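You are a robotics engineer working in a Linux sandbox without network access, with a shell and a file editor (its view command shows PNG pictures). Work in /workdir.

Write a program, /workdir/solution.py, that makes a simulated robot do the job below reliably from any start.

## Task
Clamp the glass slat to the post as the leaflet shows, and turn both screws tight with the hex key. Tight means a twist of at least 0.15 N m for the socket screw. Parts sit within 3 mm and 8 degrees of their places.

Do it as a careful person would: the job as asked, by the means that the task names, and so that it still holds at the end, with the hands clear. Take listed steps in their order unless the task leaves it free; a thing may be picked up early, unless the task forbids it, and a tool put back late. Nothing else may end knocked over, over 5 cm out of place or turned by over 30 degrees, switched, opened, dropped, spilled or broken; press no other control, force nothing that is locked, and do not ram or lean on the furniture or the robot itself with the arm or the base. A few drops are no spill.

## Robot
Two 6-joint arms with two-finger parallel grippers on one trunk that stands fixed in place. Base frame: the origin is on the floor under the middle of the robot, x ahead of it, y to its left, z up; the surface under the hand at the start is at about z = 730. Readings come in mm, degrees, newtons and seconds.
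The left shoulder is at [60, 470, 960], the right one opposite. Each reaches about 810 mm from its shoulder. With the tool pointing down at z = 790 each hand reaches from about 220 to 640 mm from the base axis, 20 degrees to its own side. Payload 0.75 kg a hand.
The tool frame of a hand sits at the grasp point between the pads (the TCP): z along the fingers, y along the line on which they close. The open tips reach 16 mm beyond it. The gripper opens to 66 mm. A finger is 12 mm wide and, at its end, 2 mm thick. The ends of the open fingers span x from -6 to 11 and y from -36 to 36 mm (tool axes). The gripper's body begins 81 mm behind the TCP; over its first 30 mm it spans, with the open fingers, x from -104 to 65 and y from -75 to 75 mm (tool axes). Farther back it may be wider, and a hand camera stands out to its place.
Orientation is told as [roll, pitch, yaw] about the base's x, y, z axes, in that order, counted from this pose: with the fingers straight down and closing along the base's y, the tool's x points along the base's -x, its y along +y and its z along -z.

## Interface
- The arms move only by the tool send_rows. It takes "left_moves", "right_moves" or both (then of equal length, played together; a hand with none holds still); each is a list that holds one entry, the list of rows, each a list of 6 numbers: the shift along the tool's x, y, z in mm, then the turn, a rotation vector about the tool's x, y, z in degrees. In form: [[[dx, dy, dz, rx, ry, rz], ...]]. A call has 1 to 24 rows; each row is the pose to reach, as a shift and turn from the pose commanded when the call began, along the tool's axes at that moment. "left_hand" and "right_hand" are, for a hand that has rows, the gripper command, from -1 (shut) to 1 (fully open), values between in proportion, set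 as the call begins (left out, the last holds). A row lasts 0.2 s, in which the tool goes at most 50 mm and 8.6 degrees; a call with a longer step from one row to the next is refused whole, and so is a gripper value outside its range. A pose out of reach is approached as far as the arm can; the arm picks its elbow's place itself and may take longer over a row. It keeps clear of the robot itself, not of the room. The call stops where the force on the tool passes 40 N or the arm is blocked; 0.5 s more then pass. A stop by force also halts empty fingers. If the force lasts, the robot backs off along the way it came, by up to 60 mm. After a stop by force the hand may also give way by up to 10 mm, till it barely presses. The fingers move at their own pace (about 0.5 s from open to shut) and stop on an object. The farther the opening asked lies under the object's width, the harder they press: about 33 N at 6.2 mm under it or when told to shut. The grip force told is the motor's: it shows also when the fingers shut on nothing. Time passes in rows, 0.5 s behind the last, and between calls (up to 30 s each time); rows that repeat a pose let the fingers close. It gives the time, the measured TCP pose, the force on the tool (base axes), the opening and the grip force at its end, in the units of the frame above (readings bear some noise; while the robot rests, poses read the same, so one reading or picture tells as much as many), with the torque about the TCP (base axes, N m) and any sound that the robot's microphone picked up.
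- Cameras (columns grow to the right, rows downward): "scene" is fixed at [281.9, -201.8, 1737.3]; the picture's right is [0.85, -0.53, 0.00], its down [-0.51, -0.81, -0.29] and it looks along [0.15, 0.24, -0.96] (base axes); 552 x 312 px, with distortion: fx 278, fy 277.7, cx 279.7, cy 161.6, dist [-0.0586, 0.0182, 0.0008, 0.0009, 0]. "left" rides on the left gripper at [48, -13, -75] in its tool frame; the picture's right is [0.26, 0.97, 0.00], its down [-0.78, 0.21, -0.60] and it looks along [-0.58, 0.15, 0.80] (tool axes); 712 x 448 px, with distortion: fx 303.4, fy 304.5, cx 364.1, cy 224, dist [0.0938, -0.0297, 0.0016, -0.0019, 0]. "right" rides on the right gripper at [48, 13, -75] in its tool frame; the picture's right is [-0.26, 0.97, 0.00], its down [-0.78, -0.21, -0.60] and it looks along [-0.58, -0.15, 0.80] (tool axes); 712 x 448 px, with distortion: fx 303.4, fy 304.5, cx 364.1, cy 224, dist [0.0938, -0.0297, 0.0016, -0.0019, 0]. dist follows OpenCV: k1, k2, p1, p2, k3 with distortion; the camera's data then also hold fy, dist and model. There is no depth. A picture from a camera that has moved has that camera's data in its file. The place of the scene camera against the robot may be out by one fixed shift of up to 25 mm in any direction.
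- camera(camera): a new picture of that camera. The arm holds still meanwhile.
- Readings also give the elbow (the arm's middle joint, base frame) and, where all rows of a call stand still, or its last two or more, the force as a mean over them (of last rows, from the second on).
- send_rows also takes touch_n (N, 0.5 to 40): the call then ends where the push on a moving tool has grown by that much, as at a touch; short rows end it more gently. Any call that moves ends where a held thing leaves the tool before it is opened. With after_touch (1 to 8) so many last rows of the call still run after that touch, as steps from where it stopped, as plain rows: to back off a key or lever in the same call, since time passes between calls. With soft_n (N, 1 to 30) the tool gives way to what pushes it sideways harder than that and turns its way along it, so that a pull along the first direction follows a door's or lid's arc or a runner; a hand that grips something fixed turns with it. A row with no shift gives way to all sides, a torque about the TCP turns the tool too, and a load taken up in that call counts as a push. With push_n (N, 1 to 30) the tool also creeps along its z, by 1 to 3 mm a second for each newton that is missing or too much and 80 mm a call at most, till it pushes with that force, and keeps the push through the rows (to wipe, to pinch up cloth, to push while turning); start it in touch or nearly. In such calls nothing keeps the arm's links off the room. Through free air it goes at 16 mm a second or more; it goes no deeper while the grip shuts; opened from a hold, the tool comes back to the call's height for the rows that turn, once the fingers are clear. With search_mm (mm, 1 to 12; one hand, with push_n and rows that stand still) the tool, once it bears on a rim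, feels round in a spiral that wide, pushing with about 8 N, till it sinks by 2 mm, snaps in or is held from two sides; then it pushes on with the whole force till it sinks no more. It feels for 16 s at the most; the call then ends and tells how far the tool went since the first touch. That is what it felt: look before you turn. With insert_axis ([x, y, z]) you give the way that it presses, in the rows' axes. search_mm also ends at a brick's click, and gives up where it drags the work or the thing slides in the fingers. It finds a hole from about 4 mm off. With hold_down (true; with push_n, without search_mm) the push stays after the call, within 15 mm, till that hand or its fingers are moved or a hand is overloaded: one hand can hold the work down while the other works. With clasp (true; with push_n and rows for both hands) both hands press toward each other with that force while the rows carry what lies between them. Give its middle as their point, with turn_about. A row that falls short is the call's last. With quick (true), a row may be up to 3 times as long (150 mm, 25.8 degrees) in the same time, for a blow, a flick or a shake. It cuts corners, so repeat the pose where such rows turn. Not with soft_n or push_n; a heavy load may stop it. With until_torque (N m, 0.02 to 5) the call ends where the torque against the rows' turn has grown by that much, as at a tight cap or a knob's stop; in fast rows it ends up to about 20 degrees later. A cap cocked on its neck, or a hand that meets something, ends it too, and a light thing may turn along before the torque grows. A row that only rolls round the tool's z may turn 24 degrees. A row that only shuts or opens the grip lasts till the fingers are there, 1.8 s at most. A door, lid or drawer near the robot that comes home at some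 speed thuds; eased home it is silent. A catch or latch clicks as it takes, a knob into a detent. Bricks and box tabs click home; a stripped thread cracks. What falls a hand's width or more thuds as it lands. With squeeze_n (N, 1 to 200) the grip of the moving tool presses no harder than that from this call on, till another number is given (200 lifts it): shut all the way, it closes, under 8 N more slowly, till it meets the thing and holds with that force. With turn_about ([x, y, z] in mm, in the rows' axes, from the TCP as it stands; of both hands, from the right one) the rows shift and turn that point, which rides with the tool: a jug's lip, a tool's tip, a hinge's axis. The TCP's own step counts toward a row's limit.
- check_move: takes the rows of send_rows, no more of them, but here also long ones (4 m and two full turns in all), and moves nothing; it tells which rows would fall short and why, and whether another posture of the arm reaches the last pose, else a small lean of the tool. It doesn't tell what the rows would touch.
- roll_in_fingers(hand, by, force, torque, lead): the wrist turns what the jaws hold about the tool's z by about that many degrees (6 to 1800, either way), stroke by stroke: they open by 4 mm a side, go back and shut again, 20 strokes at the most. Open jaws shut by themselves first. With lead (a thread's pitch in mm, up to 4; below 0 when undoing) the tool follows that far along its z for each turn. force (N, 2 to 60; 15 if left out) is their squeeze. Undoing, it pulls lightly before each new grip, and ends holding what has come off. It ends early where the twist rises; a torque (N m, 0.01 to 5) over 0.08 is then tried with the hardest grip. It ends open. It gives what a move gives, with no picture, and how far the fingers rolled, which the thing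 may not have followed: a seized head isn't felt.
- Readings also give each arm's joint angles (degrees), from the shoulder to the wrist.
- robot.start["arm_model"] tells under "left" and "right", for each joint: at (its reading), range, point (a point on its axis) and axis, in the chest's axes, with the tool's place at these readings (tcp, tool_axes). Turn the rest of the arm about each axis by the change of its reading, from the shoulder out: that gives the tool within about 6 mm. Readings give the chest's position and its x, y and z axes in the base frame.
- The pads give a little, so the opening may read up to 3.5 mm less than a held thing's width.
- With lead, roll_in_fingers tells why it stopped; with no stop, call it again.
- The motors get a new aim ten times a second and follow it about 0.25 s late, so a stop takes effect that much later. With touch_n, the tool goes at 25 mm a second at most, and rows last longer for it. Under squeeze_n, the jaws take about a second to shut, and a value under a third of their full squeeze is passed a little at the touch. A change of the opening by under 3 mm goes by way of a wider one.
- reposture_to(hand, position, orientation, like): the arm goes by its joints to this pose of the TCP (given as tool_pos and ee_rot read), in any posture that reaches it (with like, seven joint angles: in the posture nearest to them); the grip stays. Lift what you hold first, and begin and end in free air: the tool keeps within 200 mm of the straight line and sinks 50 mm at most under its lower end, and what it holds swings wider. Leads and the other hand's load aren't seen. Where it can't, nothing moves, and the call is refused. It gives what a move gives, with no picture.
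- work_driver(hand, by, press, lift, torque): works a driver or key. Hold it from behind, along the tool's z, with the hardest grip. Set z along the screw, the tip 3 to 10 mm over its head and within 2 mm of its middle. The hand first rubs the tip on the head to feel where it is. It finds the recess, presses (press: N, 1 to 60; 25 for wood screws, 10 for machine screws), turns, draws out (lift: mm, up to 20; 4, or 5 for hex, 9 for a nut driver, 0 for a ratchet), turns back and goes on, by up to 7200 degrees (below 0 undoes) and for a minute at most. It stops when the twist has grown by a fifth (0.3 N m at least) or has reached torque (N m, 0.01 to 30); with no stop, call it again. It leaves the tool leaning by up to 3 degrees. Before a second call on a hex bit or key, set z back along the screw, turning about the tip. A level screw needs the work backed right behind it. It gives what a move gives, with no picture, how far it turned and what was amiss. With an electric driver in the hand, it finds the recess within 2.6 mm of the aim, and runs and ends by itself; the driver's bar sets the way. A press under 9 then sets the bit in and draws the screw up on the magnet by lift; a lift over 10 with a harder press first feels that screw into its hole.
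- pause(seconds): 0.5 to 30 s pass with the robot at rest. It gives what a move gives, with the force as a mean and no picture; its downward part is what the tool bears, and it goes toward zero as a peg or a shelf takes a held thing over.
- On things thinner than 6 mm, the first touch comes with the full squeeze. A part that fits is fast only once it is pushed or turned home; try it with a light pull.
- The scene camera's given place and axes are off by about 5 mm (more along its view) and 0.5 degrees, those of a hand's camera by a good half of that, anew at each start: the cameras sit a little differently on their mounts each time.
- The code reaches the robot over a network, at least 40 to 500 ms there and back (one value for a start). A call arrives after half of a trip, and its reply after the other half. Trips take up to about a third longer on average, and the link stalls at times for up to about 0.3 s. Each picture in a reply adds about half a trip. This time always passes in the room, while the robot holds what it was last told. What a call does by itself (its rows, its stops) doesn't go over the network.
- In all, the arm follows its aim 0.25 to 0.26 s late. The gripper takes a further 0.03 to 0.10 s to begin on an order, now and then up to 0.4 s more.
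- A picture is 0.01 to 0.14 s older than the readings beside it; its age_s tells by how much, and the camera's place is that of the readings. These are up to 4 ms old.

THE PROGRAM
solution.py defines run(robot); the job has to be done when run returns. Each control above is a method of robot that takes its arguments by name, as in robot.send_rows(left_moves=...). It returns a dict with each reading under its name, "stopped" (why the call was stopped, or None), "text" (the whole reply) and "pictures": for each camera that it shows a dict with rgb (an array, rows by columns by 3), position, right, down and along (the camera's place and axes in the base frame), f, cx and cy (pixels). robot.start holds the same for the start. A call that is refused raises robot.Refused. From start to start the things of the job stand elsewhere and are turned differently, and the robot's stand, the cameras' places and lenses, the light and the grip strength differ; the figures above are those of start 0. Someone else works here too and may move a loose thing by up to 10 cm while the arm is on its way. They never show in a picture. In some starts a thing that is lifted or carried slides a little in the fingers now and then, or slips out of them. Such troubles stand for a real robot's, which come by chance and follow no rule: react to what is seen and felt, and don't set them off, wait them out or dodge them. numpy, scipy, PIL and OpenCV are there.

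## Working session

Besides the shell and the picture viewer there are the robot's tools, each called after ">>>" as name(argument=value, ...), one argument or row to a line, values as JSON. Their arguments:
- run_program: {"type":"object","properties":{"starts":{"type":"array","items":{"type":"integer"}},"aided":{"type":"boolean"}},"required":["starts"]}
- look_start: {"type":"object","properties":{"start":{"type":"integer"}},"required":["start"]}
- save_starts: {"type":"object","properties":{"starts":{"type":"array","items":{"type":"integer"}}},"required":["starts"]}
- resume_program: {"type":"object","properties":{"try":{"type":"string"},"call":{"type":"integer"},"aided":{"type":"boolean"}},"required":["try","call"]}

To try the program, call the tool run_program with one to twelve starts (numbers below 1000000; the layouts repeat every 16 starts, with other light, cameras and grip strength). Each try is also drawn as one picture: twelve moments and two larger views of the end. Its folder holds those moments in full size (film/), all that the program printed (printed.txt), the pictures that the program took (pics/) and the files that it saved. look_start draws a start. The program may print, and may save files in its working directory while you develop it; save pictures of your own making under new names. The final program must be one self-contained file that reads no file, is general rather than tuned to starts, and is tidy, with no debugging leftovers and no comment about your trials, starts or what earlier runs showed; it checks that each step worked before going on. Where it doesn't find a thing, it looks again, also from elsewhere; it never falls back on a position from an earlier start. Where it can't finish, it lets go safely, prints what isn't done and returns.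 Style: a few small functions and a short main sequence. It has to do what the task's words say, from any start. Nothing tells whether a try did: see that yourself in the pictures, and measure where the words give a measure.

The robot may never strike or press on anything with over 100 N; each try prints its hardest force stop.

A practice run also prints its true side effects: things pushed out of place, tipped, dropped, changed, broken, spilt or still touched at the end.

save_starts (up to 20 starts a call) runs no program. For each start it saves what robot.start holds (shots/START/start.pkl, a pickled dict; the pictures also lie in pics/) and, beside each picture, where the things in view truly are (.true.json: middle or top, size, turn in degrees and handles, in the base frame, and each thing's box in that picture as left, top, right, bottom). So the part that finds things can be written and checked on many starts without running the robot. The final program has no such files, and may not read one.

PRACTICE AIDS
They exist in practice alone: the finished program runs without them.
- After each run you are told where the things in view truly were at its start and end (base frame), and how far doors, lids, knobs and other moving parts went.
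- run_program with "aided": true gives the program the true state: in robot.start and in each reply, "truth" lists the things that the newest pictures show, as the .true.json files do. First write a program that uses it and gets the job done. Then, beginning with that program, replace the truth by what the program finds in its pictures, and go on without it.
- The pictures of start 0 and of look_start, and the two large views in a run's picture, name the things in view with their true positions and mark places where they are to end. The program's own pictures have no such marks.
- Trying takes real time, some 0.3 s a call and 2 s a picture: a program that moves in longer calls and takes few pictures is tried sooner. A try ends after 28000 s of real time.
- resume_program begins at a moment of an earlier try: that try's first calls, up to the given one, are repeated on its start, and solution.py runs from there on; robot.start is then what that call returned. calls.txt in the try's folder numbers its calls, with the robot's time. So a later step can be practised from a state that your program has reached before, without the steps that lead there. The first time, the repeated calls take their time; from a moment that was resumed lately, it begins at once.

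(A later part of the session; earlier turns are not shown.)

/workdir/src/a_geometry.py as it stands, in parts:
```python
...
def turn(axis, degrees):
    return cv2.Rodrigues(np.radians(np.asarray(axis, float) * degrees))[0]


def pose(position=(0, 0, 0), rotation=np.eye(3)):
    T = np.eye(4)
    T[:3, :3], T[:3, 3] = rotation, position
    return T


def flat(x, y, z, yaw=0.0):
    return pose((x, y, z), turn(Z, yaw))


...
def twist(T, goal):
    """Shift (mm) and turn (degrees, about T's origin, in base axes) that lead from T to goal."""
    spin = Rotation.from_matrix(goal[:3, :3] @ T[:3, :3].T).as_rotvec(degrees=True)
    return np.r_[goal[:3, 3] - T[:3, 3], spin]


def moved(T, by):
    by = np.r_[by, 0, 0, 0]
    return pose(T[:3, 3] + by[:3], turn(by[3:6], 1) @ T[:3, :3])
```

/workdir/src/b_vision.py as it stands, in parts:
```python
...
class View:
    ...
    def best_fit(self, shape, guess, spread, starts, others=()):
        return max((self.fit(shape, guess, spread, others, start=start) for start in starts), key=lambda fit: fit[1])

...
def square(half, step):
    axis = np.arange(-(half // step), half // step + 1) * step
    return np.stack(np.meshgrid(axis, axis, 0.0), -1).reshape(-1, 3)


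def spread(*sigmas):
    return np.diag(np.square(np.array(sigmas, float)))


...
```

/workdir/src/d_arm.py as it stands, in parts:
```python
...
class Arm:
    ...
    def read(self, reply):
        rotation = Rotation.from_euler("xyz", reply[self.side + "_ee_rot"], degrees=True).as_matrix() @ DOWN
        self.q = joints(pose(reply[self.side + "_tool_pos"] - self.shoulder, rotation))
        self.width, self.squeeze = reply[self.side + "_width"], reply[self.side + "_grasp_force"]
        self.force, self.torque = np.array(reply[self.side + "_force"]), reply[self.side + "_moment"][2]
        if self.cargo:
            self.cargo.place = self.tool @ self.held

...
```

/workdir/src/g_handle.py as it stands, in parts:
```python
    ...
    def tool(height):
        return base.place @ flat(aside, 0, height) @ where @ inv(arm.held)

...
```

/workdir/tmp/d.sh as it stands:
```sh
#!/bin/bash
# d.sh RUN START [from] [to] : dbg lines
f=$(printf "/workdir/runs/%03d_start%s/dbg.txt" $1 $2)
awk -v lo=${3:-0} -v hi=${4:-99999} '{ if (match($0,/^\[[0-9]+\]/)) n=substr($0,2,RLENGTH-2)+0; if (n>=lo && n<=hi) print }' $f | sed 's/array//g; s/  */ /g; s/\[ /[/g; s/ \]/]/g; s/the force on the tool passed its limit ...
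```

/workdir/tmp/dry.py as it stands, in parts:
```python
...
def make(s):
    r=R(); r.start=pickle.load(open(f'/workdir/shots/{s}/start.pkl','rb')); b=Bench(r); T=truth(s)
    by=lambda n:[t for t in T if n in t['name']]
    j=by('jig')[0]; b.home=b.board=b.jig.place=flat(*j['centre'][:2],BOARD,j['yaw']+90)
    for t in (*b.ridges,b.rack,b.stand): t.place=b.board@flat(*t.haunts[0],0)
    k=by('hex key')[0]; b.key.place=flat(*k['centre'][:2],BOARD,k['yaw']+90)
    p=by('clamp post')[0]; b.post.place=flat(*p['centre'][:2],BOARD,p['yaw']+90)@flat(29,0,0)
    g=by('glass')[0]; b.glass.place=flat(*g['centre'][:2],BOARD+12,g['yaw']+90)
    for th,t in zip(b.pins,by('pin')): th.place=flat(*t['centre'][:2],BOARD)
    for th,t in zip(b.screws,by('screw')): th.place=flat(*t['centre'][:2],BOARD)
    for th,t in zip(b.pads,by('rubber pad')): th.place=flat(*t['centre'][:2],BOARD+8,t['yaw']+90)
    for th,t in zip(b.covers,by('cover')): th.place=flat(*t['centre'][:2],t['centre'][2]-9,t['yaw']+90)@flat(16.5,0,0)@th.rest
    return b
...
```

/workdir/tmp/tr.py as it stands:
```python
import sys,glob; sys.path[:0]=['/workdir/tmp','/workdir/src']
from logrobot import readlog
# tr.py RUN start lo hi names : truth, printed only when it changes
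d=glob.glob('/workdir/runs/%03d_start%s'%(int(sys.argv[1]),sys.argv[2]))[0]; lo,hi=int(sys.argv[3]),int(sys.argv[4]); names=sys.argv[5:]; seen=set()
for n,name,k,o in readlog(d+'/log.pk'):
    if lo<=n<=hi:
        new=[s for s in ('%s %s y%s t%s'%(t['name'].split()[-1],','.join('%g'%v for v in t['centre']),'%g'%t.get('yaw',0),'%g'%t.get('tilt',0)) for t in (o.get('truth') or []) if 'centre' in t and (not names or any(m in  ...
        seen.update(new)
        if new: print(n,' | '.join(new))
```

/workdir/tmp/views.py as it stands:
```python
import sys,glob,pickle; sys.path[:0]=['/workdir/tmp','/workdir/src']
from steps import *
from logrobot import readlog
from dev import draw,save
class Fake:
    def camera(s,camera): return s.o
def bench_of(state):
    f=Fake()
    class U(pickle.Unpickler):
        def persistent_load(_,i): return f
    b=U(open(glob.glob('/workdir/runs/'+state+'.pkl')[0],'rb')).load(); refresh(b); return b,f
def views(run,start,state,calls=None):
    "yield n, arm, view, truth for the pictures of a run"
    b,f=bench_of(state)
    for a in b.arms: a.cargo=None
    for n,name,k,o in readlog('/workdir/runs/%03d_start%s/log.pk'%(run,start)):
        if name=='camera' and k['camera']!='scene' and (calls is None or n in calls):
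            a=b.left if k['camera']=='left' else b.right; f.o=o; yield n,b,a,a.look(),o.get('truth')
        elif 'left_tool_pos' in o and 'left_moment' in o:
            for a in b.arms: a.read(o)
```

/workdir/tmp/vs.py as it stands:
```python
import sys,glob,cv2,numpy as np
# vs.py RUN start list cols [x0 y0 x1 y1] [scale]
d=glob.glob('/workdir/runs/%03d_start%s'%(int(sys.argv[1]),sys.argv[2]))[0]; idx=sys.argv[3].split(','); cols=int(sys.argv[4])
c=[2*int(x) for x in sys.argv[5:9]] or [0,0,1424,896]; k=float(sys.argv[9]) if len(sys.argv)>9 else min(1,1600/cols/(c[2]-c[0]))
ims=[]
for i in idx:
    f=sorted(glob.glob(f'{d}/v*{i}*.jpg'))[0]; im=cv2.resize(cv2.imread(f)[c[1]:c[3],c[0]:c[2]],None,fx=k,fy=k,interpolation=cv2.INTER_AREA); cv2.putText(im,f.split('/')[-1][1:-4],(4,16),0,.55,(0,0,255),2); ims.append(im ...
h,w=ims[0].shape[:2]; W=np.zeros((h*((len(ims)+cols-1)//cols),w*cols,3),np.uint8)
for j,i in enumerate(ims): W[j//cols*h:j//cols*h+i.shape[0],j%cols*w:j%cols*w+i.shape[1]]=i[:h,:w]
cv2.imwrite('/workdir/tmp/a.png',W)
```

View /workdir/tmp/a.png

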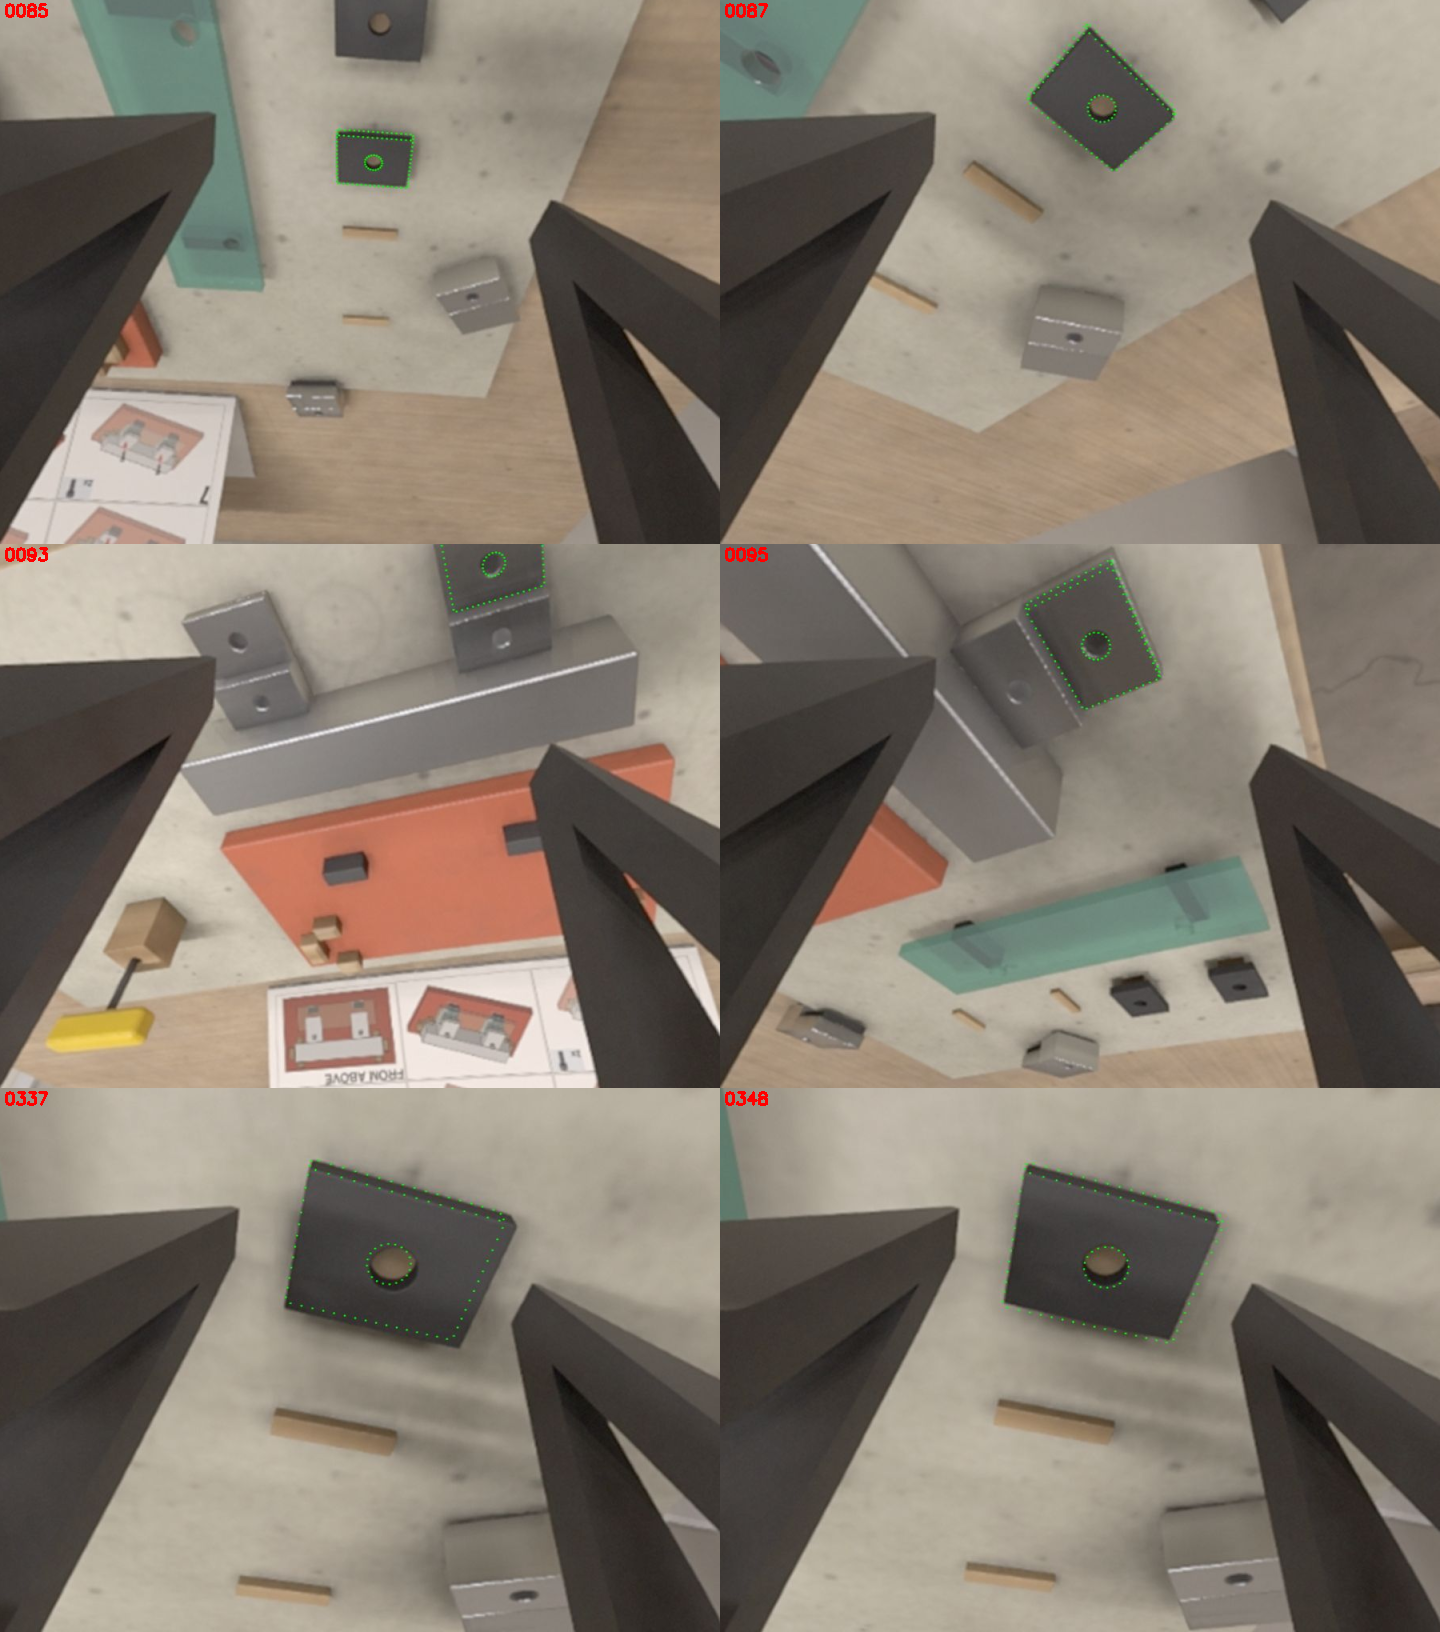

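```bash
cd /workdir; cat > tmp/zerr.py <<'E'
from views import *
import re
np.set_printoptions(suppress=True,precision=1,linewidth=200)
def true_pose(t):
    n=t['name']; c=np.array(t['centre'],float); y=t.get('yaw',0)+90
    if t.get('tilt',0)>1 and 'cover' not in n: return None
    if 'rubber pad' in n: return PAD,flat(c[0],c[1],c[2]-3,y)
    if 'clamp post' in n: return POST,flat(c[0],c[1],c[2]-20,y)@flat(29,0,0)
    if 'glass' in n: return GLASS,flat(c[0],c[1],c[2]-4,y+(0 if abs(y)<45 else 0))
    if 'jig' in n: return JIG,flat(c[0],c[1],742,y)
    if 'cover' in n:
        if t.get('tilt',0)==7: return COVER,flat(c[0],c[1],c[2]-9,y)@flat(16.5,0,0)@pose((0,0,1.7),turn(Y,-7.4))
run=int(sys.argv[1])
for s in sys.argv[2:]:
    L=open('/workdir/runs/%03d_start%s/dbg.txt'%(run,s)).read(); want={}
    for m in re.finditer(r'\[(\d+)\] refit (\w+) ([\d.]+)',L):
        if m[2] in('pad','post','jig','cover'): want.setdefault(int(m[1]),m[2])
    cnt={}; out=[]
    for n,b,a,v,tr in views(run,s,'%03d_start%s/state_*_found'%(run,s),want):
        k=want[n]; key=(k,a.side)
        c=[true_pose(t) for t in tr or [] if k in t['name'] and true_pose(t)]
        if not c: continue
        shape,T=min(c,key=lambda c:np.linalg.norm(c[1][:2,3]-a.tool[:2,3]))
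        if k=='post' and T[2,3]>750 and cnt.get('pj',0)>2: continue
        if k=='post' and T[2,3]>750: cnt['pj']=cnt.get('pj',0)+1
        if k=='pad' and T[2,3]>760: continue
        cnt[k]=cnt.get(k,0)+1
        if k!='post' and cnt[k]>4: continue
        F,m=v.best_fit(shape,T,spread(4,4,3,.05,.05,2),[moved(T,o) for o in square(5,2.5)])
        out.append(f'{k}@{round(np.linalg.norm(v.camera[:3,3]-T[:3,3]))}:{twist(T,F)[:3]}{m:.2f}'.replace('  ',' ').replace('[ ','['))
    print(s,b.left.error,'\n  ',*out,flush=True)
E
(python3 tmp/zerr.py 40 1 3 4 > tmp/o1.txt 2>&1 &  python3 tmp/zerr.py 40 9 12 15 > tmp/o2.txt 2>&1; wait); cat tmp/o1.txt tmp/o2.txt
```

```text
1 [-0.5  0.4 -0.1  2.7 -0.8 -2.5 -1.5 -6.5  1.1] 
   jig@282:[0.8 -2.8 0.6]0.87 jig@279:[1.3 -2.3 0.6]0.84 post@173:[0.7 -6.2 -2.9]0.77 post@142:[1.5 -3.4 1.2]0.83 jig@175:[-3.1 1. -5.5]0.16 jig@149:[1.4 -1.3 0.8]0.36 post@189:[1.5 -2.2 0.2]0.73 post@173:[1.5 -2.  0.4]0.72 post@195:[1.5 -2.3 -0.3]0.78 pad@143:[-0.1 -2.3 -1.4]0.93 pad@114:[-0.2 -2.3 -0.8]0.93 pad@142:[-0.3 -3.4 -1.2]0.93 pad@113:[-0.3 -2.7 -0.4]0.92 cover@159:[-1.3 -1. -0.6]0.81 cover@129:[-1.4 -1.1 -1.4]0.86 cover@158:[-1.1 -1.2 0.4]0.73 cover@128:[-2.3 -1.9 -0.8]0.68
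3 [ 0.1  0.3  0.   2.9 -0.3  0.1 -0.1 -3.9  0. ] 
   jig@279:[3.2 5.6 -1.4]0.83 jig@277:[3.6 5.8 -1. ]0.79 post@171:[2.9 1.9 -0.4]0.73 post@140:[2.2 2.2 -0.2]0.78 jig@174:[-0.2 2.7 -4.3]0.17 jig@150:[7.3 0.6 4.2]0.27 post@185:[2.8 4.7 -1. ]0.66 post@167:[3.  4.3 -0.9]0.67 post@187:[3.1 4.8 -1.3]0.72 pad@302:[0. 0. 0.]0.00 pad@141:[-2.4 2.8 -2.6]0.91 pad@111:[-2.2 2.9 -1.9]0.89 pad@133:[-2.4 4.9 -2.5]0.89
4 [ 1.4 -0.2 -0.5 -4.2  1.4 -1.2  3.5 -2.3 -1.4] 
   jig@281:[1.6 -5.6 2.1]0.82 jig@280:[2. -5.7 2.1]0.77 post@170:[1.9 -7.1 -1. ]0.74 post@143:[2.1 -5.  1.6]0.82 jig@172:[0.9 -4.7 2.4]0.20 jig@148:[1.9 -3.8 2.8]0.14 post@189:[1.4 -4.8 1.1]0.68 post@177:[1.7 -4.2 1.5]0.66 post@195:[1.4 -5.2 1.2]0.72 pad@143:[2.9 -4.7 1.1]0.89 pad@112:[3. -4.  1.8]0.88 pad@143:[2.9 -4.6 0.5]0.92 pad@112:[3.5 -3.4 1.7]0.90 cover@157:[1. -4.1 2.5]0.83 cover@129:[0.6 -4.1 2.8]0.73 cover@160:[0.6 -3.8 2.4]0.85 cover@131:[0.9 -3.8 2.5]0.76
9 [ 0.6  0.3  0.1 -0.2  1.   0.2  2.  -1.8  2.1] 
   jig@281:[-0.9 2.1 0.2]0.82 jig@280:[-1.3 2.2 0.3]0.76 post@172:[0. -0.9 0.3]0.74 post@143:[-0.7 0.1 1.1]0.79 jig@177:[-1.8 1.7 0.3]0.27 jig@158:[-0.8 1.  1.1]0.34 post@190:[-2.1 1.6 -0.1]0.67 post@174:[-1.6 1.6 0.3]0.63 post@193:[-0.7 2.2 0.4]0.70 pad@141:[-3.6 2.3 -1.9]0.87 pad@115:[-3.7 2.4 -1.1]0.87 pad@146:[-3.5 1. -1.7]0.90 pad@113:[-3.9 1. -0.8]0.87 cover@160:[-3.6 2.7 -2.8]0.72 cover@131:[-3.4 2.4 -2.4]0.64 cover@137:[-2.5 4.3 -1.3]0.80 cover@115:[-2.7 4.5 -0.9]0.75
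12 [ 0.2  0.  -0.4 -3.8 -3.3 -1.2  0.3 -0.8  0.7] 
   jig@277:[7.4 -7. -0.2]0.42 jig@285:[6.7 -4.1 0.3]0.40 jig@276:[9.1 -8.7 -1.9]0.28 jig@278:[5.5 -9. -0.4]0.23 post@171:[2.8 -8.3 1.2]0.25 post@141:[2.1 -7.  2.5]0.17 post@189:[5. -3.8 1.1]0.21 post@170:[4.9 -6.2 0.5]0.18 post@192:[2.2 -6.3 3.1]0.16 pad@140:[4. -7.3 1.8]0.18 pad@111:[-3.8 -7.2 2.1]0.18 pad@142:[4. 7.2 1.8]0.13 pad@108:[4.4 -5.1 -0.6]0.12
15 [-0.6 -0.2  0.3  4.2  2.9  3.4 -2.7 -2.4 -3.1] 
   jig@287:[-0.6 5.4 -2. ]0.28 jig@286:[0.1 5.6 -2.8]0.30 post@175:[-4.7 4.1 -2. ]0.34 post@151:[-4.3 4.2 -2.1]0.31 jig@178:[1.8 -0.2 1. ]0.17 jig@159:[-6.7 -1.7 3.7]0.17 post@198:[3.6 6.8 -1.3]0.25 post@180:[-4.9 6.3 -1.8]0.22 post@199:[-5.  6.8 -1.7]0.27 pad@152:[-4.4 2.4 -4.6]0.24 pad@123:[-3.3 2.8 -4.4]0.27 pad@144:[-4.9 2.9 -4.4]0.25 pad@115:[-2.8 3.1 -4.5]0.25 cover@162:[-8.  6.5 1.2]0.23 cover@130:[-8.9 4.3 4.8]0.19 cover@162:[-5.8 1.1 -2.9]0.25 cover@134:[-1.5 -1.2 -3.6]0.26
```

```bash
cd /workdir; W=130 tmp/d.sh 40 12 356 440 | cut -c1-120 | head -48; python3 tmp/tr.py 40 12 356 440 pad post | cut -c1-100 | head -30
```

```text
[356] refit post 0.63 [-0.07 -1.6 -0.1]
[356] refit pad 0.71 [-1.09 -0.12 -0.18]
[356] fitted pad [-1.09 -0.12 -0.01 0. 0. -0.18]
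[356] MARK pad1
[358] refit pad 0.82 [2.27 0.01 -0.05]
[360] refit pad 0.66 [-0.07 -0.24 0.15]
[363] reach pad [-0.5 -0.2 0.89 -0.09 0.3 0.1]
[365] width 38.9 40
[366] gripped 0.68 [-0.45 0.09 -0.03 0.06 -0.72 -0.07] [0.25 0.09 -0.93]
[367] lift [-1.38 -0.97 0.42 0.08 0.01 -0.11]
[370] hold pad 0.69 0.69 38.9 [0.18 0.11 -0.82 -0.05 -1.14 0.08]
[370] refit post 0.54 [1.32 0.82 0.47]
[372] hold pad 0.67 0.67 38.9 [0.01 -0.03 -0.03 -0.06 -0.17 -0.03]
[372] refit post 0.43 [-0.12 0.04 -0.03]
[376] hover [-1.7 0.98 0.14 0.13 0.18 0.1]
[377] feel 2.2 [-1.36 0.83 0.41 0.12 -0.33 0.01] [-5.6 1.1 0.8]
[378] feel 3.2 [0.63 -0.27 2.91 -0.38 -1.03 -0.02] [0. 0.4 0.8]
[380] feel 4.4 [-1.2 0.5 3.56 0.01 -0.53 -0.09] [0.5 -0.1 2.4]
[382] feel 0 [0.91 0.46 5.17 -0.1 -1.23 -0.15] [-0.5 -0.3 2.1]
[384] home [1.63 -1.27 -3.71 -0.28 0.01 0.3] [0.5 -0.2 5.5]
[386] home [0.05 -0.9 -2.46 -0.1 0.12 0.47] [-11. 2.4 13.8]
[388] home [-0.81 -0.77 -2.4 0.02 0.2 0.06] [-6.7 1.2 12.4]
[392] hold pad 0.75 0.75 38.9 [0. 0.04 -0.01 -0.04 0.16 0.]
[392] refit post 0.49 [0.29 -0.09 -0.01]
[394] hold pad 0.68 0.68 38.9 [-0.01 -0.03 -0.01 -0.02 -0.26 -0.03]
[394] refit post 0.35 [0.36 -0.29 0.12]
[398] hover [-1.63 1.37 -0.46 0.16 -0.03 0.09]
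[399] feel 2.2 [-2.44 0.86 0.21 -0.04 -0.23 0.] [-5.9 1. 5.4]
[400] feel 3.2 [-0.18 0.33 0.55 -0.32 -0.95 -0.23] [1.5 -0.4 7.2]
[401] feel 4.4 [1.65 -0.61 4.54 -0.29 -1.61 0.17] [-0.8 0.6 2.2]
[403] feel 0 [-0.02 0.27 5.54 -0.08 -1.13 -0.09] [-4.2 0.7 2.]
[405] home [0.76 -0.41 -2.42 -0.33 -0.01 0.07] [1.8 0.9 16.]
[407] home [0.22 -0.43 -2.31 0.04 0.1 0.13] [-7.2 0.5 15.8]
[411] hold pad 0.73 0.73 38.9 [0.03 0.04 -0.01 -0.04 0.31 0.01]
[411] refit post 0.48 [0.56 -0.46 0.11]
[413] hold pad 0.68 0.68 38.9 [-0.01 -0.01 -0.02 -0.01 -0.26 -0.05]
[413] refit post 0.39 [-0.73 0.27 -0.02]
[417] hover [-1.85 -0.94 -1.24 -0.18 0.24 0.15]
[418] feel 2.2 [-3.56 -0.45 0.91 -0.29 0.04 0.24] [-8.2 1.2 7.2]
[419] feel 3.2 [1.5 -0.94 4.39 -0.24 -1.46 0.19] [-3.4 0.9 1.8]
[421] feel 4.4 [0.24 0.94 6.32 0.25 -0.87 -0.11] [-4. 0.9 1.]
[423] home [0.66 -0.5 -2.32 0.01 0.03 -0.32] [-0.3 -1.3 11.]
[425] home [-0. -0.34 -2.49 -0.2 0.15 0.19] [-7.5 0.5 15.8]
[429] hold pad 0.76 0.76 38.9 [0.04 0.03 -0.02 -0.04 0.32 -0.03]
[429] refit post 0.49 [-0.02 -0.37 -0.11]
[431] hold pad 0.64 0.64 38.9 [-0.02 0.04 -0.02 0.03 -0.33 -0.04]
[431] refit post 0.44 [-0.5 -0.26 -0.59]
[433] hover [0.61 0.47 0.14 0.14 -0.32 0.16]
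356 post 503,356,780 y-90 t0 | pad 469,294,773 y-90 t0 | pad 362,670,753 y-90 t0
367 pad 363,671,778 y-90 t0
368 pad 364,671,795 y-90 t0
369 pad 467,419,824 y-90 t1
371 pad 470,415,800 y-89 t2
373 pad 471,417,793 y-89 t2
374 pad 468,420,791 y-90 t2
375 pad 468,417,791 y-89 t2
377 pad 470,417,790 y-89 t2
378 pad 468,418,788 y-89 t3
379 pad 469,417,787 y-89 t3
380 pad 470,417,787 y-89 t2
381 pad 467,417,786 y-89 t4
382 pad 468,417,786 y-89 t3
383 pad 467,419,779 y-90 t2
384 pad 467,419,777 y-90 t2
385 pad 468,418,776 y-90 t2
386 pad 469,418,776 y-90 t2
388 post 503,355,780 y-90 t0 | pad 469,418,776 y-89 t2
389 pad 468,419,800 y-89 t2
390 pad 468,419,826 y-90 t2
391 pad 471,417,824 y-89 t1
392 pad 471,417,824 y-89 t2
393 pad 465,418,799 y-90 t3
395 pad 473,418,794 y-89 t2
396 pad 470,418,791 y-89 t2
397 pad 468,417,791 y-90 t2
398 pad 472,416,793 y-90 t2
399 pad 472,416,790 y-89 t2
400 pad 469,417,790 y-89 t3
```

```bash
cd /workdir; W=110 tmp/d.sh 40 4 336 406 | grep -v "find\|close"; python3 tmp/tr.py 40 4 345 406 cover | cut -c1-60 | tr '\n' ';'
```

```text
[339] refit cover 0.66 [-2.4 -1.84 1.12]
[341] refit cover 0.48 [-0.28 0.4 -0.86]
[344] reach cover [0.61 0.18 -0.49 -0.11 0.07 0.2]
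[346] width 43.4 44
[347] gripped 0.41 [0.15 0.55 -0.04 0.12 0.51 -1.36] [1.37 0.55 -2.1]
[348] lift [-6.14 -3.11 -11.31 -0.75 1.35 0.08]
[351] hold cover 0.4 0.57 43.4 [-0.38 0.06 -1.73 0.05 -3.91 -0.31]
[351] refit post 0.77 [-0.55 1.73 0.1]
[353] hold cover 0.65 0.65 43.4 [-0. 0.05 -0.01 0.04 -0.05 -0.11]
[353] refit post 0.77 [0.33 0.73 0.31]
[357] hover [-2.2 2.05 -5.76 0.44 0.7 -0.12]
[358] ! send_rows stopped in row 4 (left hand): FORCE at 40 N  | 
[358] MISHAP stopped in row 4 (left hand): FORCE at 40 N 
[361] hold cover 0.29 0.41 43.2 [0.07 0.03 -4.67 -0.04 -6.22 0.43]
[365] home [-1.95 0.89 -3.21 0.1 0.44 0.13] [-8.6 -6.3 14.1]
[367] open 64.8 [4.3 2.2 13.2] [568.38 731.38 761.1]
[368] off [-1.24 -0.31 -1.18 -0.06 0.32 0.05]
[375] refit cover 0.84 [-0.66 0.02 0.84]
[377] refit cover 0.65 [0.3 0.02 -0.32]
[381] reach cover [0.34 0.33 -0.57 0.16 -0.08 0.28]
[383] width 43.8 44
[384] gripped 0.71 [-0.43 0.23 -0.19 0.2 -1.33 -0.] [-0.44 0.23 2.6]
[385] lift [-2.05 -1.16 -4.39 -0.09 0.16 0.11]
[388] hold cover 0.71 0.71 43.6 [-0.09 0.11 0.04 0.08 -0.04 0.05]
[388] refit post 0.73 [-0.26 -0.83 -0.18]
[390] hold cover 0.74 0.74 43.6 [-0.02 0.02 0.04 0.03 -0.03 0.02]
[390] refit post 0.72 [0.12 0.11 0.05]
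[391] hover [-0.06 0.81 -1.23 -0.23 -0.06 0.22]
[392] feel 2.2 [-0.86 1.83 0.38 -0.34 -0.26 0.22] [-8.5 1.4 11.5]
[393] feel 3.2 [-0.89 0.62 1.15 -0.85 -0.44 0.34] [-10. 2.6 7.4]
[394] feel 4.4 [-0.59 0.52 1.84 -0.86 -0.67 -0.15] [-9.3 2.8 7.7]
[396] feel 0 [-0.73 -0.99 3.47 -1.07 -0.77 -0.25] [-8.5 3.1 6.9]
[398] home [-1.45 -0.68 0.44 0.14 0.26 0.02] [-0.1 -1. 9.5]
[404] open 65.6 [1.8 -0.6 2.7] [510.04 273.98 801.08]
[405] off [-1.87 -0.62 -1.7 0. 0.4 -0.21]
[406] refit post 0.76 [0.57 -0.72 -0.2]
[406] refit cover 0.69 [-0.34 -1.47 -0.03]
[406] fitted cover [-0.34 -1.47 -0.01 0. 0. -0.03]
[406] MARK cover1
345 cover 439,649,752 y-100 t0 | cover 575,725,751 y54 t7;348 cover 581,728,787 y54 t7;349 cover 579,727,841 y54 t7;350 cover 488,276,836 y-90 t0;352 cover 493,279,818 y-90 t4;353 cover 494,279,817 y-90 t4;354 cover 500,277,810 y-90 t0;355 cover 498,277,801 y-91 t19;356 cover 497,277,801 y-91 t19;357 cover 496,277,801 y-91 t19;358 cover 492,280,793 y-91 t2;359 cover 495,278,858 y-91 t3;360 cover 572,730,780 y51 t11;361 cover 572,730,779 y51 t11;362 cover 577,727,755 y51 t5;363 cover 577,727,754 y51 t4;367 cover 578,727,751 y51 t7;385 cover 581,728,780 y51 t7;386 cover 580,728,845 y51 t7;387 cover 491,277,833 y-90 t2;389 cover 490,280,813 y-90 t2;391 cover 496,277,797 y-90 t2;392 cover 496,277,794 y-90 t2;393 cover 496,278,793 y-90 t2;394 cover 496,278,792 y-89 t3;395 cover 496,279,791 y-89 t2;397 cover 497,279,790 y-90 t1;399 cover 496,279,790 y-90 t1;400 cover 496,280,790 y-90 t1;401 cover 494,280,790 y-90 t1;402 cover 496,277,790 y-90 t1;404 cover 497,277,790 y-90 t0;
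```

```bash
cd /workdir; W=110 tmp/d.sh 40 6 522 551 | grep -v "find\|close"; python3 tmp/tr.py 40 6 522 551 cover glass pin | cut -c1-90 | tr '\n' ';'
```

```text
[525] refit cover 0.7 [-0.08 -0.75 1.03]
[527] refit cover 0.67 [0.09 -0.19 -0.68]
[530] reach cover [0.08 0.8 0.02 0.11 -0.22 0.05]
[532] width 43.2 44
[533] gripped 0.6 [0.43 0.36 -0.22 0.12 -0.89 -0.26] [0.39 0.36 0.19]
[534] lift [-1.62 -2.22 -0.49 -0.33 -0.02 -0.31]
[537] hold cover 0.67 0.67 43.2 [0.14 0.05 -0.23 0.1 -1.32 -0.42]
[537] refit post 0.8 [0.09 0.36 0.12]
[539] hold cover 0.67 0.67 43.2 [-0.11 0.01 -0.06 0. -0.44 -0.1]
[539] refit post 0.76 [0.15 0.34 0.09]
[540] hover [0.42 0.08 -0.17 0.03 0.02 0.07]
[541] feel 2.2 [-0.26 0.95 2.32 0.21 -0.29 0.06] [-4.9 0.1 6.]
[543] home [1.19 0.06 1.71 0.1 -0.09 -0.26] [1.7 -1.1 9.]
[548] open 65.8 [2.2 0.1 0.3] [505.01 407.45 801.22]
[549] off [-1.3 -0.24 -0.87 0.01 -0.01 -0.13]
[550] refit post 0.79 [-0.24 -0.2 -0.14]
[550] refit cover 0.81 [-2.26 -0.34 0.06]
[550] fitted cover [-2.26 -0.34 -0.03 -0. -0. 0.06]
[550] MARK covers
522 slat 467,348,780 y-91 t0 | pin 480,285,775 y100 t0 | cover 297,717,751 y179 t7 | cover;523 pin 482,408,775 y-170 t0;531 cover 297,718,751 y180 t7;532 cover 297,718,752 y179 t7;534 cover 299,721,777 y180 t7;535 cover 298,720,816 y179 t7;536 cover 491,406,837 y-91 t1;538 cover 491,409,817 y-91 t2;540 cover 494,408,798 y-91 t3;541 cover 494,407,794 y-91 t3;542 slat 466,348,780 y-90 t0 | cover 493,408,791 y-91 t3;543 cover 493,408,791 y-91 t2;544 cover 493,409,791 y-91 t2 | cover 489,284,794 y-90 t0;545 cover 495,409,791 y-92 t2;546 cover 495,408,791 y-91 t2;548 cover 493,408,790 y-91 t0;
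```

```bash
cd /workdir; W=110 tmp/d.sh 40 6 466 496 | grep -v "find\|close"; python3 tmp/tr.py 40 6 466 497 cover glass pin | cut -c1-90 | tr '\n' ';'; echo; for s in 1 9 15; do W=110 tmp/d.sh 40 $s 317 480 | awk '/refit cover|gripped/{g=$0} /hold cover/{on=1} /fitted cover/{print; on=0} on && /hover|feel|home/' | sed 's/\] \[.*//' | awk '{printf "%s %s %s %s %s %s; ",$1,$2,$3,$4,$5,$6} /fitted/{print ""}'; done; python3 tmp/vs.py 40 4 0341,0347,0351h,0353h 2 130 60 580 400 0.8
```

```text
[468] refit cover 0.84 [-2.64 0.04 -1.27]
[470] refit cover 0.77 [-0.18 0.18 -0.48]
[476] reach cover [-2.86 -0.56 -3.32 -0.2 0.57 0.06]
[478] width 43.7 44
[479] gripped 0.62 [-0.37 0.07 0.03 -0.02 0.07 -0.] [1.77 0.07 4.08]
[480] lift [-5.56 -1.25 -9.9 -0.63 1.8 -0.08]
[483] hold cover 0.49 0.49 43.7 [-0.54 0.09 -0.06 0.06 -0.15 0.07]
[483] refit post 0.78 [-0.32 0.13 -0.12]
[485] hold cover 0.53 0.55 43.7 [-0.65 0.03 1.07 -0.02 -1.72 0.37]
[485] refit post 0.73 [0.15 -0.53 -0.02]
[489] hover [1.41 -0. 1.23 0.05 -0.36 0.04]
[490] feel 2.2 [0.49 -0.17 3.85 -0.16 -0.47 -0.37] [-7.1 3.9 3.8]
[492] home [-0.56 -0.04 1.41 0.04 0.24 -0.2] [2.1 -0.6 10.]
[494] open 66.2 [-4.2 1.2 -0.9] [504.3 283.61 806.68]
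[495] off [-0.09 -0.59 1.42 -0.13 -0.04 -0.34]
[496] refit post 0.76 [-0.23 -0.14 -0.12]
[496] refit cover 0.6 [-2.28 0.54 0.22]
[496] fitted cover [-2.28 0.54 0.01 0. -0. 0.22]
[496] MARK cover1
466 slat 467,348,780 y-91 t0 | pin 480,285,775 y100 t0 | cover 315,745,751 y130 t7 | cover;477 cover 603,733,752 y-6 t7;480 cover 609,735,787 y-6 t8;481 cover 609,735,849 y-7 t8;482 cover 486,282,839 y-92 t6;483 pin 482,408,775 y-170 t0 | cover 486,282,839 y-92 t5;484 cover 487,286,817 y-92 t5;486 cover 492,284,802 y-92 t7;487 cover 493,284,802 y-92 t7;488 cover 489,285,799 y-92 t8;489 cover 490,284,799 y-92 t7;490 cover 490,284,795 y-91 t7;491 cover 491,284,795 y-92 t7;492 cover 491,284,794 y-91 t8;494 cover 489,284,794 y-91 t0;
[339] hover [0.72 -0.93 -0.15 -0.04; [340] feel 2.2 [1.03 -0.94 3.02; [342] home [0.98 -0.74 0.22 0.19; [347] fitted cover [-0.56 0.3 -0.02; 
[367] hover [0.47 -0.19 0.29 0.16; [368] feel 2.2 [-0.68 -0.13 2.73; [370] home [-0.06 -0.51 -0.62 -0.17; [374] fitted cover [0. -0.95 -0.04; 
[351] hover [-0.22 0.23 -0.69 0.15; [352] feel 2.2 [-0.9 0.74 3.61; [354] home [-0.84 -0.74 0.39 0.13; [361] fitted cover [1.59 0.86 -0.01; 
[421] hover [0.64 -1.34 0.73 -0.21; [422] feel 2.2 [0.88 -1.07 1.31; [424] feel 3.2 [2.1 -0.44 3.98; [426] home [-1.41 -0.48 0.49 -0.26; [431] fitted cover [-0.68 -0.13 -0.01; 
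[427] hover [-0.3 -0.3 0.14 0.01; [428] feel 2.2 [-1.37 0.5 0.04; [429] feel 3.2 [0.14 -0.3 3.05; [431] home [-0.09 -0.48 -0.59 0.12; [435] fitted cover [-1.37 0.12 -0.01; 
[468] hover [-0.3 -0.27 0.81 0.1; [469] feel 2.2 [2.25 -0.45 4.1; [471] home [0.52 -0.35 0.88 0.16; [475] fitted cover [-2. 0.55 -0.01; 
```

View /workdir/tmp/a.png

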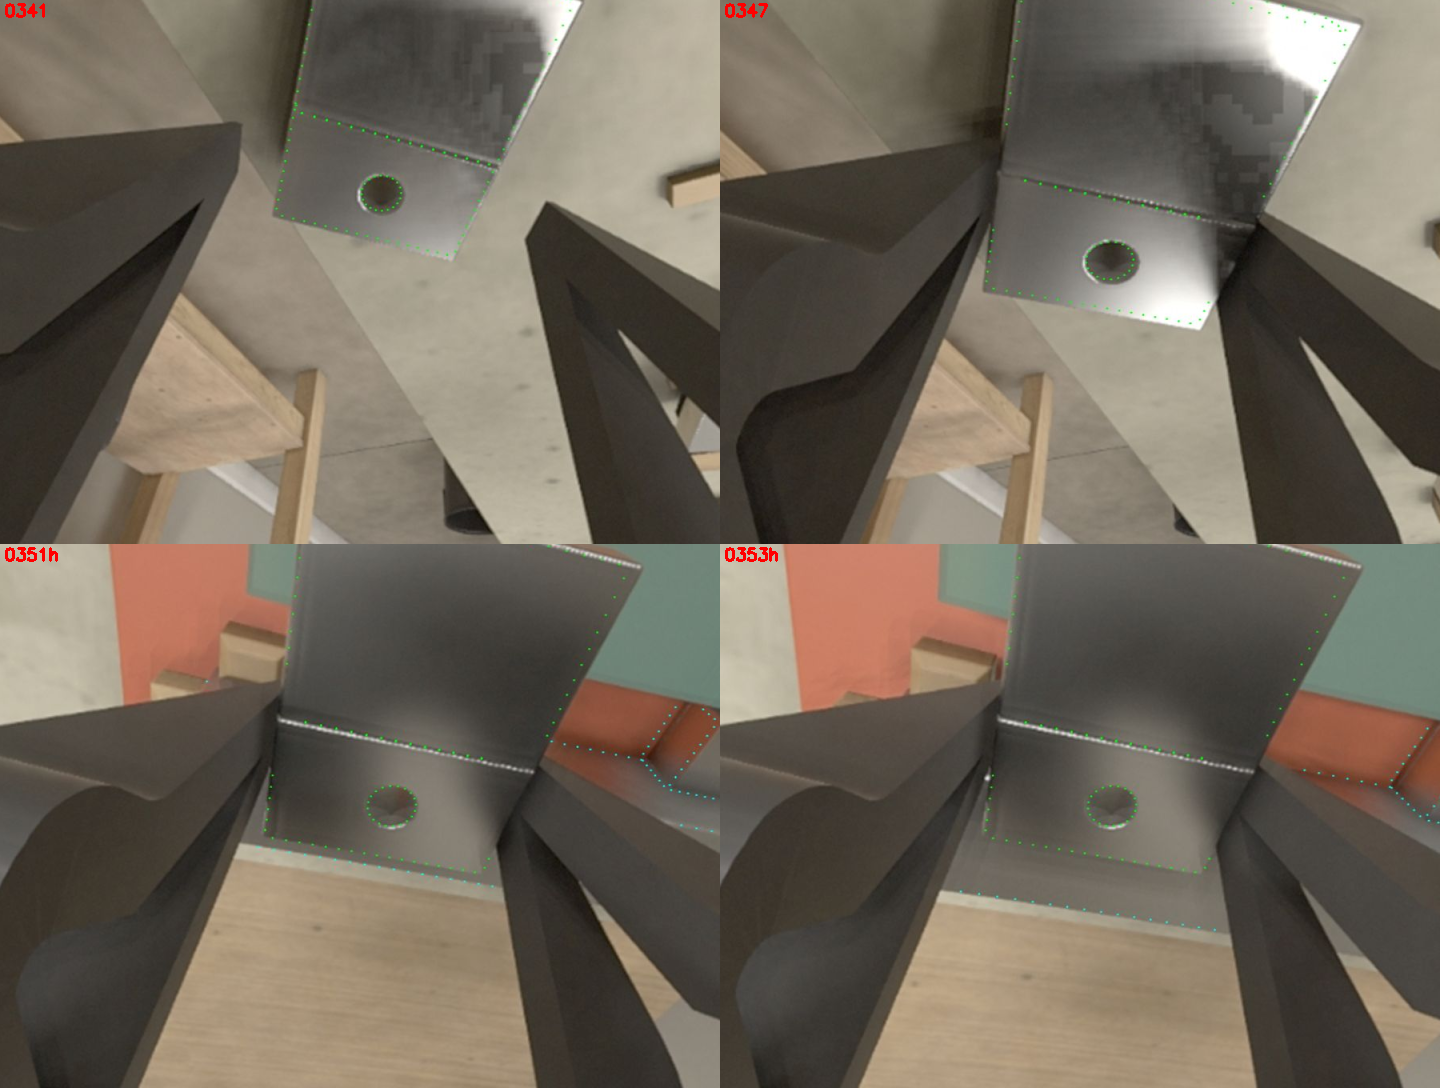

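```bash
cd /workdir; cat > tmp/st.py <<'E'
import sys,re,glob
# st.py RUN [starts]: one line per part
run=int(sys.argv[1]); 
for d in sorted(glob.glob('/workdir/runs/%03d_start*'%run),key=lambda d:int(d.split('start')[1])):
    if sys.argv[2:] and d.split('start')[1] not in sys.argv[2:]: continue
    out=[];cur=''; last={}
    for l in open(d+'/dbg.txt'):
        w=l.replace('[',' ').replace(']',' ').split()
        if len(w)<2: continue
        k=w[1]
        if k=='gripped': cur+='g%d'%(100*float(w[2]))
        elif k=='hold': h='%d'%(100*max(float(w[3]),float(w[4])))+('!' if float(w[4])>float(w[3]) else ''); cur+=' h'+h
        elif k=='refit':
            last[w[2]]=float(w[3])
            if cur.endswith(tuple('0123456789!')) and cur.split()[-1].startswith('h'): cur+='/%d'%(100*float(w[3]))
        elif k=='feel': cur+='f' if cur.endswith('f') else ' f'
        elif k=='home': cur=re.sub(r' =\S+$','',cur)+' =%.1f'%-float(w[4])
        elif k=='thread': cur+=' t%.1f'%float(w[4])
        elif k=='rolled': cur+='r'
        elif k=='gauge': cur+=' G%.0f'%float(w[2])
        elif k=='t': cur=re.sub(r' T\S+$','',cur)+' T%.2f'%float(w[4])
        elif k=='fitted': cur+=' ok%d(%.0f,%.0f,%.0f)'%(100*last[w[2]],*map(float,w[3:6]))
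        elif k in('MISHAP','CRASH'): cur+=' <%s %s>'%(w[0],' '.join(w[2:])[-45:])
        elif k=='MARK': out.append(f'{w[2]}@{w[0]}:{cur}'); cur=''
    print('##',d.split('start')[1],' | '.join(out+[cur]))
E
python3 tmp/st.py 40 1 4 6 9 15 | sed 's/| pin1/\n  pin1/;s/| pad1/\n  pad1/;s/| glass/\n  glass/;s/| screw1/\n  screw1/'
```

```text
## 1 found@117: | slid@154: | post@179:g81 h82/79 h76/73 f =-1.4 ok82(-0,0,-0) 
  pin1@203:g75 h79/72 h79/72 ff =0.0 ok79(0,0,0) | pins@235:g65 h69/72 h72/53 ffff =-0.8 ok81(1,0,0) 
  pad1@262:g81 h77!/82 h82/80 f =-0.3 ok80(-1,-1,-0) | pads@292:g85 h80!/77 h87/73 ff =-1.1 ok81(-1,-1,-0) 
  glass@317:g80 h78/76 h78/73 f =0.0 ok66(1,-0,-0) | cover1@347:g63 h55!/77 h70/79 f =-0.2 ok75(-1,0,-0) | covers@374:g52 h48!/73 h63!/76 f =0.6 ok74(0,-1,-0) 
  screw1@400:g49 h57/73 h52/66 f =-1.1 t2.7 ok67(-0,0,-0) | screws@436:g71g79 h78/79 h65/61 ff =-0.4 t3.0 ok44(0,-0,-0) | r <458 l; the commanded pose is now the measured one>
## 4 found@95: | slid@145: | post@171:g83 h78/13 h77/0 ff =1.6 ok60(1,1,0) 
  pin1@199:g77 h69/60 h66/50 ff =-0.1 ok80(0,-0,0) | pins@229:g71 h65!/46 h78/43 fff =0.9 ok84(0,0,0) 
  pad1@272:g80 h79/65 h70/55 ffff h76/65 h67/56 f =0.2 ok74(-2,0,0) | pads@306:g85 h86/50 h74/36 ffff =1.6 ok70(-0,-0,0) 
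  glass@335:g55 h67!/49 h73/30 f =0.2 ok73(-3,2,0) | cover1@406:g41 h56!/77 h65/77 <358 ); the commanded pose is now the measured one> h41! =3.2g71 h71/73 h74/72 ffff =-0.4 ok69(-0,-1,-0) | covers@436:g66 h56/62 h57/61 ffff =-0.3 ok80(-3,-0,0) 
  screw1@473:g76 h73/70 h50/70 f =-0.1 t0.4 t1.0 t1.6 ok49(-2,0,-0) |  <475 the screw is not where it was> <554 d d_arm.Trouble: the screw is not to be found>
## 6 found@101: | slid@268: | post@295:g82 h79/56 h77/66 f =0.4 ok85(-0,-1,0) 
  pin1@323:g72 h70/74 h76/69 ff =-0.8 ok89(0,-0,0) | pins@356:g78 h73/75 h84/72 fff =-1.7 ok86(1,-1,0) 
  pad1@382:g85 h75/79 h75/69 ff =-0.8 ok74(-1,1,-0) | pads@430:g91 h87/83 h78/80 ffff h87/82 h79/75 fff =-0.4 ok79(-1,0,-0) 
  glass@465:g72g67 h68!/74 h77/69 ff =-0.2 ok78(0,1,-0) | cover1@496:g62 h49/78 h55!/73 f =-1.4 ok60(-2,1,0) | covers@550:g69 h61! =0.6 <516 no grip serves to fit the cover>g60 h67/80 h67/76 f =-1.7 ok81(-2,-0,-0) |  <552 the screw is not where it was> <631 d d_arm.Trouble: the screw is not to be found>
## 9 found@111: | slid@156: | post@181:g84 h69!/74 h81/76 f =-0.0 ok77(1,-0,0) 
  pin1@211:g56 h61/66 h69/62 ff =-0.5 ok76(-0,-0,0) | pins@238:g74 h77/66 h69/61 ff =-1.1 ok72(1,-0,0) 
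  pad1@271:g74 h70/73 h67/68 ffff =0.1 ok65(0,0,-0) | pads@302:g76 h74/67 h76/60 fff =-0.9 ok66(1,-1,0) 
  glass@331:g65 h62!/57 h71/60 ff =-0.3 ok77(-2,1,-0) | cover1@361:g57 h57/75 h57/70 f =-0.4 ok71(2,1,-0) | covers@431:g63g56 <391 l; the commanded pose is now the measured one>g60 h55/55 h60/44 ff =-0.5 ok56(-1,-0,-0) 
  screw1@465:g67 h59/60 h44/63 fff =-1.9 t2.2 ok49(0,0,0) | screws@512:g59g70 h64/68 h62/55 ffff =-1.6 t6.5 ok41(-0,0,-0) | rrrrr <549 l; the commanded pose is now the measured one>
## 15 found@104: | slid@143: | post@189:g68 h65/56 h66/37 ffff =6.3 h34!/73 h59!/63 f =-1.1 ok64(-1,2,-0) 
  pin1@221:g78 h56!/53 h60!/46 fff =-1.2 ok84(1,1,0) | pins@248:g78 h74/56 h68/64 ff =-1.7 ok83(1,0,0) 
  pad1@295: <252 the pad is not where it was>g53 h62!/64 h66/55 ffff =-0.8 ok69(-1,1,0) | pads@360: <297 the pad is not where it was>g55 h66!/66 h65/60 ffff =11.1 h80!/75 h76/73 fff =0.5 ok66(-1,-0,0) 
  glass@405:g38 h44/69 h40/54 ffff h56!/71 h68/61 ff =-1.6 ok71(-1,2,-0) | cover1@435:g44 h39/82 h49/75 ff =0.6 ok61(-1,0,-0) | covers@475:g60g69g63 h52!/64 h62/54 f =-0.9 ok57(-2,1,-0) 
  screw1@512:g68 h60/70 h61/66 ffff =-0.2 t1.0 t1.3 t1.8 ok61(0,0,-0) | screws@543:g73 h65/81 h54/56 ff =-0.2 t1.7 ok48(-2,0,-0) | rrrrr <589 l; the commanded pose is now the measured one>
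```

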